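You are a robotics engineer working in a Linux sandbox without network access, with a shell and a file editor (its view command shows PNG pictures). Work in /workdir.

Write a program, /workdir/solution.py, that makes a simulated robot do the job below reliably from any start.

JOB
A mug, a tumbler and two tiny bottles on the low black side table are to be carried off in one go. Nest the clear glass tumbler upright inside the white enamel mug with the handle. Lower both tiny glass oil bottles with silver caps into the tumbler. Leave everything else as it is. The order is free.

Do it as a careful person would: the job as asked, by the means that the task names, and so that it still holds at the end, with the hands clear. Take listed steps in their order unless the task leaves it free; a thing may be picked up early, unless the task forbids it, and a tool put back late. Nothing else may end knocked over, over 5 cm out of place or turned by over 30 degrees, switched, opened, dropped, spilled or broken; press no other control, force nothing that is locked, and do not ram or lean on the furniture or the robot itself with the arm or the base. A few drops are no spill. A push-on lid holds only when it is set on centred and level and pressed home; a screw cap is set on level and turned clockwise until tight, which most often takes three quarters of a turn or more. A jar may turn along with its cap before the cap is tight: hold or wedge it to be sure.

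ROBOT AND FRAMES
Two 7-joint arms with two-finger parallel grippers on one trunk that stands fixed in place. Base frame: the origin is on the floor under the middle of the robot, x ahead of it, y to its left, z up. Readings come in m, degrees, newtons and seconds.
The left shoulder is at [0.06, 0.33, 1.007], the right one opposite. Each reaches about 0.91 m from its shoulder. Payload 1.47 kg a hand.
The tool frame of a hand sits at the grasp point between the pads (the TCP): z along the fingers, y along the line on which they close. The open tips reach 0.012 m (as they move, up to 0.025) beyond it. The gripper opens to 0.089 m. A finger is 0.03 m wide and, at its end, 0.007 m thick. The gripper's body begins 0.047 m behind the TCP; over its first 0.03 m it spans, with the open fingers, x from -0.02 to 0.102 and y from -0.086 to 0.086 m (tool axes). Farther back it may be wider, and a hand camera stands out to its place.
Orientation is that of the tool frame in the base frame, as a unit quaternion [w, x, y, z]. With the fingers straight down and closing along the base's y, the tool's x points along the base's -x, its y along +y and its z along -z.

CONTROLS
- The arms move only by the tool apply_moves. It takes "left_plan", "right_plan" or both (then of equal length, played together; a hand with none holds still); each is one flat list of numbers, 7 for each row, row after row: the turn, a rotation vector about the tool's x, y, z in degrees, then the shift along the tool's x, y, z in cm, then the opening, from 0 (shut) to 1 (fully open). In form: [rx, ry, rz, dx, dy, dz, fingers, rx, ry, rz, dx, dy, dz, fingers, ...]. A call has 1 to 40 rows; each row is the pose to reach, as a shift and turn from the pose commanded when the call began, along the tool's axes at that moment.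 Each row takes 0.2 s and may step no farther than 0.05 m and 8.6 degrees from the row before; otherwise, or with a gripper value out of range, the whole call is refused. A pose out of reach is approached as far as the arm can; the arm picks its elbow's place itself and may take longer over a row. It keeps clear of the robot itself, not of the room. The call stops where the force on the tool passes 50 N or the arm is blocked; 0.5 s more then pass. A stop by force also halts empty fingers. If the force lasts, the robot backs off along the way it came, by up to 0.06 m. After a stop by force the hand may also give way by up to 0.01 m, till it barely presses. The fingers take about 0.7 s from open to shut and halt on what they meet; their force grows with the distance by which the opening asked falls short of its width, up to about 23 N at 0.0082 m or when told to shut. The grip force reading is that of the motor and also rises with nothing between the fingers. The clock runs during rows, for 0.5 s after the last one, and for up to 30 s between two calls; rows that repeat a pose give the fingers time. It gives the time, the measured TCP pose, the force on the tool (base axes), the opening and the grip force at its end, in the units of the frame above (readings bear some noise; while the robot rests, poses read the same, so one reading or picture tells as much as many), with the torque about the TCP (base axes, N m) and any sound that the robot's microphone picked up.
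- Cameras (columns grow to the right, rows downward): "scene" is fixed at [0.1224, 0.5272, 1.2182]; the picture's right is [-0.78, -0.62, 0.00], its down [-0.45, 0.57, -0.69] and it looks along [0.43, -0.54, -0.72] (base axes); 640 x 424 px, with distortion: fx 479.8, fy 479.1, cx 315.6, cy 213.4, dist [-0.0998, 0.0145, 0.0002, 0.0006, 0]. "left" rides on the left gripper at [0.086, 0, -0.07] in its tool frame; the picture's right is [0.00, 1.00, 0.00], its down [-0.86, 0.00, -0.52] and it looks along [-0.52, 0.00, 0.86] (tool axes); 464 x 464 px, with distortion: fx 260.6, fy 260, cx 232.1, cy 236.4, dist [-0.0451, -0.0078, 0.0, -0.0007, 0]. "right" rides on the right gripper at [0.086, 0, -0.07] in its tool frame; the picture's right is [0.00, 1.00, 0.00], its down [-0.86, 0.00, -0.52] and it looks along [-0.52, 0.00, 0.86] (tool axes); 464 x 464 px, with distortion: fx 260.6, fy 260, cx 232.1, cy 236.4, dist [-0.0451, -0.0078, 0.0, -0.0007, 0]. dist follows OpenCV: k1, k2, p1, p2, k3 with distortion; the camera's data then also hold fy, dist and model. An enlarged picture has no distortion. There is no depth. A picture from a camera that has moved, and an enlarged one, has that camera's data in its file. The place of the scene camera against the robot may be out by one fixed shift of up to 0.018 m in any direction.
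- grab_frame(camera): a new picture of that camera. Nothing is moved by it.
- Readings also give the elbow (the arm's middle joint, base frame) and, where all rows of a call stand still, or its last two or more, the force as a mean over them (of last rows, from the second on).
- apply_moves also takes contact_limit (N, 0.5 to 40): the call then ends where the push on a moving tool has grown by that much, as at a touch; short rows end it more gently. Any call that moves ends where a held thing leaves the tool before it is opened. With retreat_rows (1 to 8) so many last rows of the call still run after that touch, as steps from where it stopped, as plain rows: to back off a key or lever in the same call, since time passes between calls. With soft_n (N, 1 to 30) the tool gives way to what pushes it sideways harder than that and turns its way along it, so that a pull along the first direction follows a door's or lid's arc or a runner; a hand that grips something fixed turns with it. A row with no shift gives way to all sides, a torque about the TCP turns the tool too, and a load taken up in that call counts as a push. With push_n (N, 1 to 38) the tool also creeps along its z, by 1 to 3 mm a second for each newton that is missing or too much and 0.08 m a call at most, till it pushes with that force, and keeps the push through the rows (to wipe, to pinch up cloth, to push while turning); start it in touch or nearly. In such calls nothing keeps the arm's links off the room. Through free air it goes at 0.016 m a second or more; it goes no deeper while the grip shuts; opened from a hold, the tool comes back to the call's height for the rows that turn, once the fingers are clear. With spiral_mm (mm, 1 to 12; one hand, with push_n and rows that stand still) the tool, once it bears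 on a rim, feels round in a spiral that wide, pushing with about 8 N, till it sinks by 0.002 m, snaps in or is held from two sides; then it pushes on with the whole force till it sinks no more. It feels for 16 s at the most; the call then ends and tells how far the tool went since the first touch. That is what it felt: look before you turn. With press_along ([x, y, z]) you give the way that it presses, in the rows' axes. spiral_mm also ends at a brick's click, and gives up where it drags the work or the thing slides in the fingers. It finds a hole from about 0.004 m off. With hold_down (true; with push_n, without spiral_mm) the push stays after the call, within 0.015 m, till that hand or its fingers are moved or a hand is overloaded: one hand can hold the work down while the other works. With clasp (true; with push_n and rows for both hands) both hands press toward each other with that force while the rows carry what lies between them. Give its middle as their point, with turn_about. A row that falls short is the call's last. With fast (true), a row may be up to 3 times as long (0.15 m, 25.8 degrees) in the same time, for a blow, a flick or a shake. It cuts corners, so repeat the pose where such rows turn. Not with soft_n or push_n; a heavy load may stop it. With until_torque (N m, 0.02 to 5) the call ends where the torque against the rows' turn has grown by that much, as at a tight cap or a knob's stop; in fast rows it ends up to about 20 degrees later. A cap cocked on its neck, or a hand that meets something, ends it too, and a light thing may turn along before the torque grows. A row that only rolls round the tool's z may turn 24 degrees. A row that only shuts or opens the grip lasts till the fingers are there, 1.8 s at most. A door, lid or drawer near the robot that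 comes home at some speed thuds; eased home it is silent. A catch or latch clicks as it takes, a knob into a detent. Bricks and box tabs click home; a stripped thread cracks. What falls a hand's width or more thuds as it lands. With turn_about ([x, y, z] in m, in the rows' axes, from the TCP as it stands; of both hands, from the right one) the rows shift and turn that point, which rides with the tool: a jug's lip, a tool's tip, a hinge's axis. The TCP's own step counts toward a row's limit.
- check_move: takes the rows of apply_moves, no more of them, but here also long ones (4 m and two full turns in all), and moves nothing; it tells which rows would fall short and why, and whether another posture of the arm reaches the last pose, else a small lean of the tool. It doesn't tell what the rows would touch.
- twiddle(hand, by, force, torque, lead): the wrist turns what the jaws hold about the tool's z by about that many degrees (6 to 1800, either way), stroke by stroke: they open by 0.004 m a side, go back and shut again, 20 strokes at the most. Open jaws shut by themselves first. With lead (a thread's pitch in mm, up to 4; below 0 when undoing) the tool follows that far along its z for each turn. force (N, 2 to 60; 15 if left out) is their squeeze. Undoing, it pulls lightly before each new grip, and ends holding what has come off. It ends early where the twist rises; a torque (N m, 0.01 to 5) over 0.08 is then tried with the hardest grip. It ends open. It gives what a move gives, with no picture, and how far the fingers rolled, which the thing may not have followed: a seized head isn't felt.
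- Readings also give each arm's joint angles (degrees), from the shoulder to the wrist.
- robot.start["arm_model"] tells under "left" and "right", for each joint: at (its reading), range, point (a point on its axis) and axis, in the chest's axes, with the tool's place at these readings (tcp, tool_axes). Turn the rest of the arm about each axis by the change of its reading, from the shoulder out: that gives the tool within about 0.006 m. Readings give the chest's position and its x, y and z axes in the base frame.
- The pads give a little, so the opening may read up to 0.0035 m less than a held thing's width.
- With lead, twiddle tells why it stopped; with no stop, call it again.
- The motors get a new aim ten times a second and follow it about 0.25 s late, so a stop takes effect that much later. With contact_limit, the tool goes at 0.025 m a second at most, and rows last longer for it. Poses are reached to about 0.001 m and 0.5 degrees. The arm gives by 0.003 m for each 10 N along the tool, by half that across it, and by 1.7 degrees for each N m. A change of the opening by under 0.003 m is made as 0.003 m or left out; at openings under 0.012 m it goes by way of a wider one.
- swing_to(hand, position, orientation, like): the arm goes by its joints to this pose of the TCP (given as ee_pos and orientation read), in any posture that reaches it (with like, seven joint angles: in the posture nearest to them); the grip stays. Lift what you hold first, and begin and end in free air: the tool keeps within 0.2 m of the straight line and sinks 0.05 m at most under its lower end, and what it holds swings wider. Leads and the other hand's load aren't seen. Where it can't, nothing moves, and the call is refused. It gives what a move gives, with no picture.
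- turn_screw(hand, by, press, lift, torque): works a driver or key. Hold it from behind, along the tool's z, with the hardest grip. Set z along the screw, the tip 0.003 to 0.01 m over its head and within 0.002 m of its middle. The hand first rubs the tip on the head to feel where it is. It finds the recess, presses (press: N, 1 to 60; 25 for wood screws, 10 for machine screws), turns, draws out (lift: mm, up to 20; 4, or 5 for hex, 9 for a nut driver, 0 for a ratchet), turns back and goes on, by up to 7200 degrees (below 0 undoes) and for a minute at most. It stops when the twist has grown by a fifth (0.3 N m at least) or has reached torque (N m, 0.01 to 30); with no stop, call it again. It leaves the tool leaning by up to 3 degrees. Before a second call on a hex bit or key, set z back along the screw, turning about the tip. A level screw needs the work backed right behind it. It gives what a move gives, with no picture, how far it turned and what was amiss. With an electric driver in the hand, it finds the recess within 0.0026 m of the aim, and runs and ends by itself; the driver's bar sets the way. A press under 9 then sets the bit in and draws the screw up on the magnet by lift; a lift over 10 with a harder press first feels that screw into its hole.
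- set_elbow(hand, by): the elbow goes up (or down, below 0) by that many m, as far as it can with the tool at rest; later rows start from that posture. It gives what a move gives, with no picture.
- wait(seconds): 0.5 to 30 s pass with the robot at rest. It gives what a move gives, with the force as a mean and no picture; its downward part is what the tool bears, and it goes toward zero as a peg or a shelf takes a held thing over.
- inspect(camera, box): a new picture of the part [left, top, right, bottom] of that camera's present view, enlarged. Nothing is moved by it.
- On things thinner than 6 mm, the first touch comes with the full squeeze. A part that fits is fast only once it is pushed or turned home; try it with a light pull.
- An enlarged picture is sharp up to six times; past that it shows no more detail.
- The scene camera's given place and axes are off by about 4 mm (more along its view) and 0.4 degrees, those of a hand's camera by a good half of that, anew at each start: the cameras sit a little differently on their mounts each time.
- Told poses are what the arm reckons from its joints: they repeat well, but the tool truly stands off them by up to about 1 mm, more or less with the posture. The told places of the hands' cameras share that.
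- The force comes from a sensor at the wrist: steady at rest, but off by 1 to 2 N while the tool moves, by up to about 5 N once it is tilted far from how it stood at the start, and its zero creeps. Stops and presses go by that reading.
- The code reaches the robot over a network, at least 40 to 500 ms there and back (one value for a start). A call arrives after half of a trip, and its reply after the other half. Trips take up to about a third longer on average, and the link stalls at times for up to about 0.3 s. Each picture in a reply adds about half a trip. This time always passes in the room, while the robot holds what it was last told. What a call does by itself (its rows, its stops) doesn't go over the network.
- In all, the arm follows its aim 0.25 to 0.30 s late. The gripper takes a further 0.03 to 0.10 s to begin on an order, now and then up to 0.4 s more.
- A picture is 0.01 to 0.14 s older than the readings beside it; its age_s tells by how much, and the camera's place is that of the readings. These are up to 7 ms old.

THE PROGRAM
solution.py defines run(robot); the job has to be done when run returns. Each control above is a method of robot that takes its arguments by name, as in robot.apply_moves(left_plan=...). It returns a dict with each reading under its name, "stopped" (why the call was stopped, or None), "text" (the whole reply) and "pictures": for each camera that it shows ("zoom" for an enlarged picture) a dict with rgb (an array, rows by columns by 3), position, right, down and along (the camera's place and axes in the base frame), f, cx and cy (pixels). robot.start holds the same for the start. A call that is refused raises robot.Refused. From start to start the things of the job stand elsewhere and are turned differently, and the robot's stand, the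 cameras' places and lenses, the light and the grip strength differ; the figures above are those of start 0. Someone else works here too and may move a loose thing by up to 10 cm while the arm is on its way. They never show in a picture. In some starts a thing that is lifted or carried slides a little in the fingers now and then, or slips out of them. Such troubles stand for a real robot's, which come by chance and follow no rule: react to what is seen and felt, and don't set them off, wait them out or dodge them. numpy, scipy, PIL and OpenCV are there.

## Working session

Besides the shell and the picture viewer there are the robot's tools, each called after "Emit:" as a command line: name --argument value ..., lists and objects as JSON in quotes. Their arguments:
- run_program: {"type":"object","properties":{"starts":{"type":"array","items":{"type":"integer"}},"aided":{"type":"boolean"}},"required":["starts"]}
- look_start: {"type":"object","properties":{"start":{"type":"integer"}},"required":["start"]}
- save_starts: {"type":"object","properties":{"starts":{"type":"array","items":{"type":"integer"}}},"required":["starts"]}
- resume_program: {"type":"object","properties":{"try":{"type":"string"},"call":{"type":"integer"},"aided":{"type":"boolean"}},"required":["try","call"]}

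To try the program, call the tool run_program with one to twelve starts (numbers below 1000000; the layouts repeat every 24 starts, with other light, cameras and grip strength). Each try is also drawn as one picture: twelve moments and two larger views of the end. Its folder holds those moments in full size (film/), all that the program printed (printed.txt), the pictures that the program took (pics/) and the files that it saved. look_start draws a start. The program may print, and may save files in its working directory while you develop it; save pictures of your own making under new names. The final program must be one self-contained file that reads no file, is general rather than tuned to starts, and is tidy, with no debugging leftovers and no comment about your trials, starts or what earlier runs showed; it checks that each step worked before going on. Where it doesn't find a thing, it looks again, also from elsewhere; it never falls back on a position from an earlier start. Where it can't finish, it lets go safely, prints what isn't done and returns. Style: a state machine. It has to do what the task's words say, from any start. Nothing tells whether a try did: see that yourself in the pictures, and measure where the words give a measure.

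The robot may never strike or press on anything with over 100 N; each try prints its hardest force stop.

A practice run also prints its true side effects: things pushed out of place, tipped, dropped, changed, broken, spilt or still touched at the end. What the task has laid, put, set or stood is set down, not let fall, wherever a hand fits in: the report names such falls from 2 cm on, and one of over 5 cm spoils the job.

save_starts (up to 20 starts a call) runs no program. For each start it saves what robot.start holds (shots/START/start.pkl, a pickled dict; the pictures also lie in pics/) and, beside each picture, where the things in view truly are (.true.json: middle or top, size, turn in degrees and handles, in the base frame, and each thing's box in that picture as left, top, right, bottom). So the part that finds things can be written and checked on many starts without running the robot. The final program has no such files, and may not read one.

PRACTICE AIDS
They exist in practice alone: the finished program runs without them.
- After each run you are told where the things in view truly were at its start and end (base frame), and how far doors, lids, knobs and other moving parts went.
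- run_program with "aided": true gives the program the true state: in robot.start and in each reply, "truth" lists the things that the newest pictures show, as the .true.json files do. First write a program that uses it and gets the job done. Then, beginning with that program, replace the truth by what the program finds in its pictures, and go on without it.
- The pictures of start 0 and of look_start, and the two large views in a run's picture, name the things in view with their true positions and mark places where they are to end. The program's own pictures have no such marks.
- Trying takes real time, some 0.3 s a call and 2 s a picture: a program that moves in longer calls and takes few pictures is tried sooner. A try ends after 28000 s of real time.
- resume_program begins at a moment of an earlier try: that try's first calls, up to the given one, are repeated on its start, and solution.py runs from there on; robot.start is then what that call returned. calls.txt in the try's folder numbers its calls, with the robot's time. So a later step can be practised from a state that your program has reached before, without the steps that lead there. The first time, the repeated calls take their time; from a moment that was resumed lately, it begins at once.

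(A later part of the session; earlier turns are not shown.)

```bash
cd /workdir; cat src/h_hand.py src/i_plan.py; cat src/f_table.py src/g_cues.py
```

```text
# ---------------------------------------------------------------- moving one hand

CREEP_STEP = 0.0007
LIGHT_TOUCH = 0.6       # newtons


class Hand:
    """One arm with its gripper and camera: the latest readings and the plain moves."""

    def __init__(self, name, robot, readings):
        self.name, self.robot, self.readings = name, robot, readings
        chest = Pose(np.array(readings["chest position"]), np.array(readings["chest axes"]).T)
        self.arm = Arm(readings["arm_model"][name], chest)
        self.asked = self.opening
        picture, tool = readings["pictures"][name], self.pose
        axes = Rotation.from_matrix(np.stack([picture[axis] for axis in ("right", "down", "along")], 1)).as_matrix()
        self.camera = Pose(tool.to_local(picture["position"]), tool.R.T @ axes)     # in the tool's frame
        self.first_view = View(picture, self)
        self.load = None

    @property
    def pose(self):
        quaternion = np.roll(self.readings[self.name + "_orientation"], -1)
        return Pose(np.array(self.readings[self.name + "_ee_pos"]), Rotation.from_quat(quaternion).as_matrix())

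    @property
    def joints(self):
        return np.radians(self.readings[self.name + "_joint angles"])

    @property
    def opening(self):
        return self.readings[self.name + "_opening"]

    def call(self, control, **arguments):
        try:
            reply = control(**arguments)
        except self.robot.Refused as refusal:
            raise Trouble(f"the robot refused a move: {refusal}") from None
        self.readings.update(reply)
        return reply

    def follow(self, poses, **limits):
        """Play the poses as rows. Returns why the robot stopped short, or None."""
        fingers = float(np.clip(self.asked / FULL_OPEN, 0, 1))
        for first in range(0, len(poses), 40):
            here, rows = self.pose, []
            for pose in poses[first:first + 40]:
                spin = Rotation.from_matrix(here.R.T @ pose.R).as_rotvec(degrees=True)
                rows += [*spin.tolist(), *(100 * here.to_local(pose.p)).tolist(), fingers]
            stopped = self.call(self.robot.apply_moves, **{self.name + "_plan": rows}, **limits)["stopped"]
            if self.load and ("left the tool" in (stopped or "") or self.opening < self.load.opening - 0.004):
                lost, self.load = self.load, None
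                raise Trouble(f"the {lost.thing.name} slipped out of the fingers")
            if stopped:
                return stopped
        return None

    def travel(self, poses):
        """Go through poses in free air."""
        stopped = self.follow(poses)
        if stopped:
            raise Trouble(f"the {self.name} hand was stopped: {stopped}")

    def move(self, goal, step=0.02):
        self.travel(poses_between(self.pose, goal, step, 7))

    def settle(self, goal):
        """Go to a pose and take out what is left of the error."""
        for _ in range(3):
            self.move(goal)
            if np.linalg.norm(self.pose.p - goal.p) < 0.0005:
                break

    def feel(self, goal, step, newtons):
        """Go straight toward a pose until something is touched; tells whether it was. A moving
        tool reads stray forces, so a stop only counts if it comes again at the same place."""
        stops = []
        while self.follow(poses_between(self.pose, goal, step, 2), contact_limit=newtons):
            if any(np.linalg.norm(self.pose.p - stop) < 0.002 for stop in stops):
                return True
            stops.append(self.pose.p)
        return False

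    def weigh(self, sink=0.0):
        """Sink a little, stand still and tell the mean upward force on the tool."""
        self.travel([self.pose.shifted(-sink * UP)] * 3)
        return self.readings[self.name + "_mean force"][2]

    def creep(self, lowest, free=None):
        """Sink in tiny steps to a height, or to the lightest touch; tells whether there was one.
        `free` lists what the tool has weighed without a touch, and grows on the way."""
        free = free or [self.weigh()]
        for _ in range(round((self.pose.p[2] - lowest) / CREEP_STEP)):
            force, limit = self.weigh(CREEP_STEP), np.median(free[-15:]) + LIGHT_TOUCH
            if force > limit and self.weigh() > limit:
                return True
            free.append(force)
        return False

    def swing(self, joints):
        goal = self.arm.pose(joints)
        stopped = self.call(self.robot.swing_to, hand=self.name, position=goal.p.tolist(),
                            orientation=np.roll(Rotation.from_matrix(goal.R).as_quat(), 1).tolist(),
                            like=np.degrees(joints).tolist())["stopped"]
        if stopped:
            raise Trouble(f"the {self.name} arm was stopped: {stopped}")

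    def set_fingers(self, opening):
        if abs(opening - self.asked) > 0.001:
            self.asked = opening
            self.travel([self.pose] * 2)

    def wide_view(self):
        return View(self.call(self.robot.grab_frame, camera=self.name)["pictures"][self.name], self)

    def close_view(self, point, half):
        """An enlarged picture of what lies within `half` of a point."""
        lens, local = self.first_view, self.pose.carrying(self.camera).to_local(point)
        size = np.array(lens.light.shape[::-1])
        reach = np.clip(half * lens.focal[0] * np.linalg.norm(local) / local[2] ** 2, size[0] / 12, size.min() / 2)
        middle = np.clip(lens.project(local), reach, size - reach)
        box = np.concatenate([middle - reach, middle + reach]).round().astype(int).tolist()
        return View(self.call(self.robot.inspect, camera=self.name, box=box)["pictures"]["zoom"], self)


# ---------------------------------------------------------------- planning

class Planner:
    """Finds postures and ways for a hand that keep clear of the room and of the other arm.
    A `shape` is the list of spheres on the tool; `ignore` names things that it may touch."""

    def __init__(self, room):
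        self.room = room
        self.random = np.random.default_rng(0)

    def gaps(self, hand, joints, shape, ignore=(), other=None):
        """For each posture, the least distance to the room and, if it is given, to the other arm."""
        centres, radii = hand.arm.spheres(joints, shape)
        distance = self.room.distance(centres, ignore)
        if other:
            theirs, sizes = other.arm.spheres(other.joints[None], hand_spheres(other.opening))
            for centre, size in zip(theirs[0][sizes > 0.011], sizes[sizes > 0.011]):
                distance = np.minimum(distance, np.linalg.norm(centres - centre, axis=-1) - size - 0.03)
        return (distance - radii).min(1)

    def postures(self, hand, p, R, shape, ignore=(), swivel=0.0):
        """Elbow-up postures for the poses p, R with the third joint at `swivel`, and their gaps
        (-inf where a pose is out of reach)."""
        arm = hand.arm
        seeds = np.tile([0.0, 1.0, swivel, 1.9, 0, 0.2, 0], (len(p), 1))
        now, wanted = (tcp - 0.25 * axes[:, :, 2] - arm.shoulder for tcp, axes in (arm.forward(seeds), (p, R)))
        seeds[:, 0] = (np.arctan2(wanted[:, 1], wanted[:, 0]) - np.arctan2(now[:, 1], now[:, 0])) * arm.axes[0][2]
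        spin = Rotation.from_matrix(arm.forward(seeds)[1].transpose(0, 2, 1) @ R).as_quat(canonical=True)
        seeds[:, 6] = 2 * np.arctan2(spin[:, 2], spin[:, 3]) * np.sign(arm.axes[6] @ arm.tool[:, 2])
        joints, reached = arm.solve(p, R, seeds, held=2)
        gap = np.full(len(p), -np.inf)
        gap[reached] = self.gaps(hand, joints[reached], shape, ignore)
        return joints, gap

    def straight(self, hand, joints, shift, shape, ignore):
        """Shift the tool from each posture. Returns the postures at the end, the least gaps on the
        way and the gaps at the end."""
        p, R = hand.arm.forward(joints)
        least = np.full(len(p), np.inf)
        for share in (1 / 3, 2 / 3, 1):
            joints, reached = hand.arm.solve(p + share * shift, R, joints)
            last = np.where(reached, self.gaps(hand, joints, shape, ignore), -np.inf)
            least = np.minimum(least, last)
        return joints, least, last

    def ways_out(self, hand, joints, shape, ignore=()):
        """From each posture, the best straight shift into air free enough for a swing. Returns the
        postures at the ends and the least gaps on the ways (-inf where there is none)."""
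        ends, gap, merit = joints.copy(), np.full(len(joints), -np.inf), np.full(len(joints), -np.inf)
        for shift in 0.07 * np.vstack([UP, UP + heading(np.arange(0, 360, 45.0))]):
            todo = np.flatnonzero(merit < 1.5 * SWING_GAP)
            if len(todo):
                there, least, last = self.straight(hand, joints[todo], shift, shape, ignore)
                rating = np.where(last > SWING_GAP, least + 0.1 * last, -np.inf)
                better = rating > merit[todo]
                chosen = todo[better]
                ends[chosen], gap[chosen], merit[chosen] = there[better], least[better], rating[better]
        return ends, gap

    def approaches(self, hand, poses, shape, ignore=(), swivel=0.0):
        """Rate the ways to the poses from free air; each ends along the fingers. Returns their
        merits (-inf where there is none) and the postures in which they begin."""
        p, R = np.array([pose.p for pose in poses]), np.array([pose.R for pose in poses])
        joints, gap = self.postures(hand, p, R, shape, ignore, swivel)
        strain = (np.maximum(hand.arm.stretch(joints) - 0.62, 0) / 5
                  + np.maximum(np.abs(joints[:, [4, 6]]) - np.radians([90, 110]), 0).sum(1) / 100)
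        live = np.flatnonzero(gap > LEAST_GAP)
        if len(live):
            behind, near, _ = self.straight(hand, joints[live], -LOOK_BACK * R[live, :, 2], shape, ignore)
            joints[live], far = self.ways_out(hand, behind, shape, ignore)
            gap[live] = np.minimum(gap[live], np.minimum(near, far))
        return np.where(gap > LEAST_GAP, np.minimum(gap, SWING_GAP) - strain, -np.inf), joints

    def swing_way(self, hand, goal, other):
        """Postures that take the empty hand to `goal` along straight lines in joint space, or None."""
        start, shape = hand.joints, hand_spheres(hand.opening)

        def least_gap(a, b, steps=24):
            joints = (a + (b - a) * np.linspace(0, 1, steps)[:, None, None]).reshape(-1, 7)
            return self.gaps(hand, joints, shape, other=other).reshape(steps, -1).min(0)

        needed = min(SWING_GAP, least_gap(start, goal, 2)[0] - 0.002)
        if least_gap(start, goal)[0] > needed:
            return [goal]
        for spread in (0.15, 0.25, 0.4, 0.4, 0.6, 0.6):
            vias = start + (goal - start) * self.random.random((150, 1))
            vias += spread * self.random.normal(size=vias.shape) * [1, 1, 0.3, 1, 0.3, 0.7, 1]
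            vias = np.clip(vias, hand.arm.low + 0.2, hand.arm.high - 0.2)
            roomy = (hand.arm.stretch(vias) < MOST_STRETCH) & (least_gap(vias, vias, 1) > 1.5 * SWING_GAP)
            firsts, seconds = (vias[roomy & (least_gap(end, vias) > needed)] for end in (start, goal))
            ways = np.array([(start, a, b, goal) for a in firsts for b in seconds])
            if len(ways):
                length = np.linalg.norm(np.diff(ways, axis=1), axis=2).sum(1)
                ways = ways[np.argsort(length)[::1 + len(ways) // 200]]
                clear = ways[least_gap(ways[:, 1], ways[:, 2]) > needed]
                if len(clear):
                    return list(clear[0, 1:])
        return None

    def margins(self, hand, joints, gap):
        """The gaps, but no more than what is left of the arm's reach."""
        return np.minimum(gap, MOST_STRETCH - hand.arm.stretch(joints) + LEAST_GAP)

    def follow(self, hand, joints, poses, shape, ignore):
        """The least margin that the arm keeps on its way from this posture through the poses."""
        way = [joints]
        for pose in poses:
            solved, reached = hand.arm.solve(pose.p[None], pose.R[None], way[-1][None])
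            if not reached[0]:
                return -np.inf
            way.append(solved[0])
        way = np.array(way[1:])
        return self.margins(hand, way, self.gaps(hand, way, shape, ignore)).min()

    def level_way(self, hand, start, joints, goals, merits, shape, load):
        """A way over the table to one of the goals that only shifts level and turns about the
        vertical, so that what is held stays upright. Returns its poses and its least margin."""
        cell, spins = 0.0125, np.arange(-SPINS, SPINS + 1, 15.0)
        table, ignore = self.room.table, (load.thing,)
        ends = table.to_local([pose.p for pose in [start, *goals]])
        xs, ys = (np.arange(ends[0, k] % cell, ends[:, k].max() + 0.05, cell) for k in (0, 1))
        S, X, Y = np.meshgrid(spins, xs[xs > ends[:, 0].min() - 0.05], ys, indexing="ij")
        p = table.to_base(np.column_stack([X.ravel(), Y.ravel(), np.full(X.size, ends[0, 2])]))
        R = Rotation.from_rotvec(S.reshape(-1, 1) * UP, degrees=True).as_matrix() @ start.R
        postures, gap = self.postures(hand, p, R, shape, ignore, joints[2])
        gap = np.minimum(self.margins(hand, postures, gap), self.room.from_edge(p + R @ load.offset) - 0.018)

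        def node(pose):
            spin = bearing((pose.R @ start.R.T)[:, 0])
            return np.argmin(flat_distance(p, pose.p) + np.abs(S.ravel() - spin))

        first = node(start)
        gap[first] = max(gap[first], LEAST_GAP)
        graph = grid_graph(S.shape, 1 + (0.015 / np.clip(gap, 1e-4, 0.03)) ** 2, gap > 0, postures)
        cost, before = dijkstra(graph, directed=False, indices=first, return_predecessors=True)
        rating = merits - 2e-5 * cost[[node(goal) for goal in goals]]
        for k in np.argsort(-rating)[:min(4, np.isfinite(rating).sum())]:
            nodes = [node(goals[k])]
            while nodes[0] != first:
                nodes.insert(0, before[nodes[0]])
            track = ndimage.convolve1d(np.column_stack([p[nodes], S.ravel()[nodes]]), [0.15, 0.7, 0.15], axis=0)
            way = [start]
            for pose in [Pose(row[:3], turn(UP, row[3]) @ start.R) for row in track[1:-1]] + [goals[k]]:
                way += poses_between(way[-1], pose, 0.022, 7.6)
            margin = self.follow(hand, joints, way[1:], shape, ignore)
            if margin > 0:
                return way[1:], margin
        return None, -np.inf


def grid_graph(size, toll, free, postures):
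    """The graph that joins the free cells of a 3-D grid to neighbours with a like posture."""
    index = np.arange(len(toll)).reshape(size)
    edges = []
    for step in itertools.product((-1, 0, 1), repeat=3):
        if step > (0, 0, 0):
            a, b = (index[tuple(slice(max(-way * d, 0), n - max(way * d, 0)) for d, n in zip(step, size))].ravel()
                    for way in (1, -1))
            change = np.abs(postures[a] - postures[b]).max(1)
            keep = free[a] & free[b] & (change < 0.6)
            weight = (np.linalg.norm(step) + change) * (toll[a] + toll[b])
            edges.append((weight[keep], a[keep], b[keep]))
    weight, a, b = map(np.concatenate, zip(*edges))
    return coo_matrix((weight, (a, b)), (len(toll), len(toll))).tocsr()


# ---------------------------------------------------------------- finding the table

def table_maps(views, patch):
    """For each cell at the table's height: the two components of a sharp step toward lighter ground, and
    how much lighter than the dark table top it is. Views count the more, the steeper they look down."""
    points = patch.at(TABLE_TOP)
    total, weights = np.zeros_like(points) + [0, 0, 0.025], 0.05
    for view in views:
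        light, seen = view.sample(view.light, points)
        weight = seen * unit(view.camera.p - points)[..., 2] ** 4
        if weight.max() > 0.13:
            slope = np.dstack(np.gradient(cv2.GaussianBlur(light, (0, 0), 1.0))[::-1])
            size = np.linalg.norm(slope, axis=2, keepdims=True)
            slope *= size / (size ** 2 + 0.06 ** 2)
            lighter = np.clip(2 * (light - np.percentile(light[weight > 0.13], 15)) - 0.3, 0, 1)
            total += weight[..., None] * np.dstack([slope - cv2.GaussianBlur(slope, (0, 0), 4.0), lighter])
            weights = weights + weight[..., None]
    return total / weights


def table_fits(views, guess, span, twists, cell, shade):
    """Frames of the table (origin under its front left corner, x along its front) within `span` of a guess,
    each with how well it sets a dark top against lighter ground: (fit, frame), the best first.
    Sharp edges always count; the darkness of whole areas counts by the weight `shade`."""
    (width, depth), band = TABLE_SIZE, 0.048
    border = span + band + np.radians(twists.max()) * (0.6 + span)
    ground = Patch(guess, (-border, -border), (width + border, depth + border), cell)
    maps, size = table_maps(views, ground), round(2 * span / cell) + 1

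    def mean(layer, x, y, across, deep):
        """For each place of the corner, the mean of a layer over a rectangle in the table's frame."""
        means = cv2.blur(layer, (int(across / cell) + 1, int(deep / cell) + 1), anchor=(0, 0))
        return means[round((y + band) / cell):, round((x + band) / cell):][:size, :size]

    fits = []
    for twist in twists:
        spin = turn(UP, twist)
        corners = Patch(Pose(guess.p, spin @ guess.R), (-span, -span), (span, span), cell)
        area = Patch(corners.frame, corners.low - band, corners.high + TABLE_SIZE + band, cell)
        rightward, backward, lighter = cv2.split(ground.read(maps, area.flat) @ np.float32(spin))
        front, rear = 0.7 * width, 0.4 * width      # as far as these edges stand free
        edges = mean(backward, 0, depth, rear, 0) / 2 - mean(backward, 0, 0, front, 0) - mean(rightward, 0, 0, 0, depth)
        bands = (mean(lighter, 0, -band, front, band) - mean(lighter, 0, 0, front, band)
                 + mean(lighter, -band, 0, band, depth) - mean(lighter, 0, 0, band, depth)
                 + (mean(lighter, 0, depth, rear, band) - mean(lighter, 0, depth - band, rear, band)) / 2)
        fit = edges + shade * (bands - mean(lighter, 0, 0, width, depth / 2))
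        fits += [(value, Pose(corner, corners.frame.R)) for value, corner in corners.peaks(fit, 0, 0.06, 2)]
    return sorted(fits, key=lambda pair: -pair[0])


# ---------------------------------------------------------------- what the things look like
# Each cue tells, for the cells of a patch, how much a view looks like a thing's mark at height z.

def blue_rim(view, patch, z):
    inner, on, outer, seen = view.rings(view.tint(-0.5, -0.5, 1), patch, z, (0.040, 0.043, 0.046))
    return (seen * squash(on - (inner + outer) / 2 - 0.3 * np.abs(inner - outer), 0.08)).mean(0)


def glass_line(view, patch, z):
    """From afar, the tumbler's rim is one dark line."""
    inner, on, outer, seen = view.rings(view.light, patch, z, (0.0367, 0.0397, 0.0427))
    return (seen * squash((inner + outer) / 2 - on - 0.15 * np.abs(inner - outer), 0.03)).mean(0)


def glass_edges(view, patch, z):
    """From near, the rim shows both edges of the wall."""
    *circles, seen = view.rings(view.light, patch, z, (0.0371, 0.0379, 0.0397, 0.0405))
    return (seen * squash(np.abs(np.subtract(circles[::2], circles[1::2])), 0.06)).mean((0, 1))


def cap_spot(view, patch, z):
    """From afar, a cap is a light spot with little else that is light around it."""
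    *circles, seen = view.rings(view.light, patch, z, (0.0038, 0.010, 0.015), 16)
    inner, middle, outer = np.sort(circles, 1)
    return seen.min(0) * np.maximum(squash(inner[1] - np.maximum(middle[-6], outer[-2]), 0.3), 0)


def cap_edge(view, patch, z):
    inner, outer, seen = view.rings(view.light, patch, z, (0.0059, 0.0075))
    return (seen * squash(inner - outer, 0.5)).mean(0)


def along_bottle(view, patch, z, bottle, yaws, points):
    """The light at points (from its bottom toward its cap, sideways) of a lying bottle, for each cell
    that its middle may be on and each way that it may point; and lastly where they are in sight."""
    points = np.pad(points, ((0, 0), (0, 1))) - [bottle.length / 2, 0, 0]
    *light, seen = view.around(view.light, patch, z, np.stack([points @ turn(UP, yaw).T for yaw in yaws], 1))
    return np.array(light), seen


def lying_blur(view, patch, z, bottle, yaws):
    """From afar, a lying bottle is a faintly light body with a small bright cap at one end."""
    edges = np.array([(along, side * bottle.radius) for along in np.linspace(0.004, bottle.neck - 0.007, 3)
                      for side in (-1, 1)] + [(0, 0)])
    outward = 0.003 * np.array([(0, -1), (0, 1)] * 3 + [(-1, 0)])
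    round_cap = np.vstack([0.002 * heading([90, -90]), 0.0125 * heading(np.arange(0, 360, 22.5))])[:, :2]
    points = np.vstack([edges - outward, edges + outward, round_cap + [(bottle.neck + bottle.length) / 2, 0]])
    light, seen = along_bottle(view, patch, z, bottle, yaws, points)
    inner, outer, on, beside = np.split(light, [7, 14, 16])
    body = np.sort(squash(inner - outer, 0.15), 0)[:4].mean(0)
    cap = squash(on.mean(0) - np.maximum(np.sort(beside, 0)[-2], inner.mean(0)), 0.3)
    return seen * np.sqrt(np.maximum(body, 0) * np.maximum(cap, 0))


def lying_edges(view, patch, z, bottle, yaws):
    """From near, the sides of its body and of its cap are straight edges, and the cap outshines the body.
    A side in the shade may only stand out from the ground a little deeper in."""
    sides = [(along, bottle.radius) for along in np.linspace(0.001, 0.77 * bottle.neck, 6)]
    sides += [(along, 0.0073) for along in np.linspace(bottle.neck + 0.002, bottle.length - 0.001, 3)]
    points = [(along, side * (off - depth))
              for depth in (-0.0008, 0.0008, 0.003) for along, off in sides for side in (-1, 1)]
    light, seen = along_bottle(view, patch, z, bottle, yaws, points)
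    outer, *inner = light.reshape(3, len(sides), 2, *seen.shape)
    steps = squash(inner - outer, 0.1)
    (body, deeper), (cap, _) = (np.abs(part.mean(1)) - part.std(1) for part in np.split(steps, [6], 1))
    points = [((bottle.neck + bottle.length) / 2, side) for side in (-0.003, 0, 0.003)]
    points += itertools.product(np.linspace(0.003, 0.7 * bottle.neck, 3), (-0.005, 0.005))
    on_cap, on_body = np.split(along_bottle(view, patch, z, bottle, yaws, points)[0], [3])
    shine = np.clip(2 * squash(on_cap.mean(0) - np.sort(on_body, 0)[-2], 0.15), 0, 1)
    return seen * shine * (0.7 * np.maximum(body, 0.6 * deeper).min(0) + 0.3 * cap.mean(0))


def wooden_knob(view, patch, z):
    tan = view.tint(1.5, 0, -1)
    inner, outer, _ = view.rings(tan, patch, z, (0.005, 0.02), 12)
    spot = np.maximum(squash(inner.min(0) - np.sort(outer, 0)[-4], 0.3), 0) - 0.15
    return cv2.GaussianBlur(spot * view.sample(tan, patch.at(z))[1], (0, 0), 0.003 / patch.cell)


def lighter_than_table(views, patch, z):
    """For each view, how much lighter than the table top it is toward the cells at height z (NaN out of sight)."""
    layers = []
    for view in views:
        top, in_sight = view.sample(view.light, patch.at(TABLE_TOP))
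        if in_sight.any():
            light, seen = view.sample(view.light, patch.at(z))
            layers.append(np.where(seen > 0, light - np.percentile(top[in_sight > 0], 30), np.nan))
    return np.array(layers)


def white_column(views, patch, heights):
    """How much of the vertical over each cell is light from every side."""
    layers = np.clip([lighter_than_table(views, patch, z) / 0.7 for z in heights], 0, 1)
    share = (np.nansum(layers, 1) / (np.isfinite(layers).sum(1) + 0.5)).mean(0)
    return cv2.GaussianBlur(share ** 4, (0, 0), 0.008 / patch.cell)
```

```bash
cd /workdir; cp solution.py dev/solution_042.py; rm -rf dev/src_042; cp -r src dev/src_042
```

```text
(no output)
```

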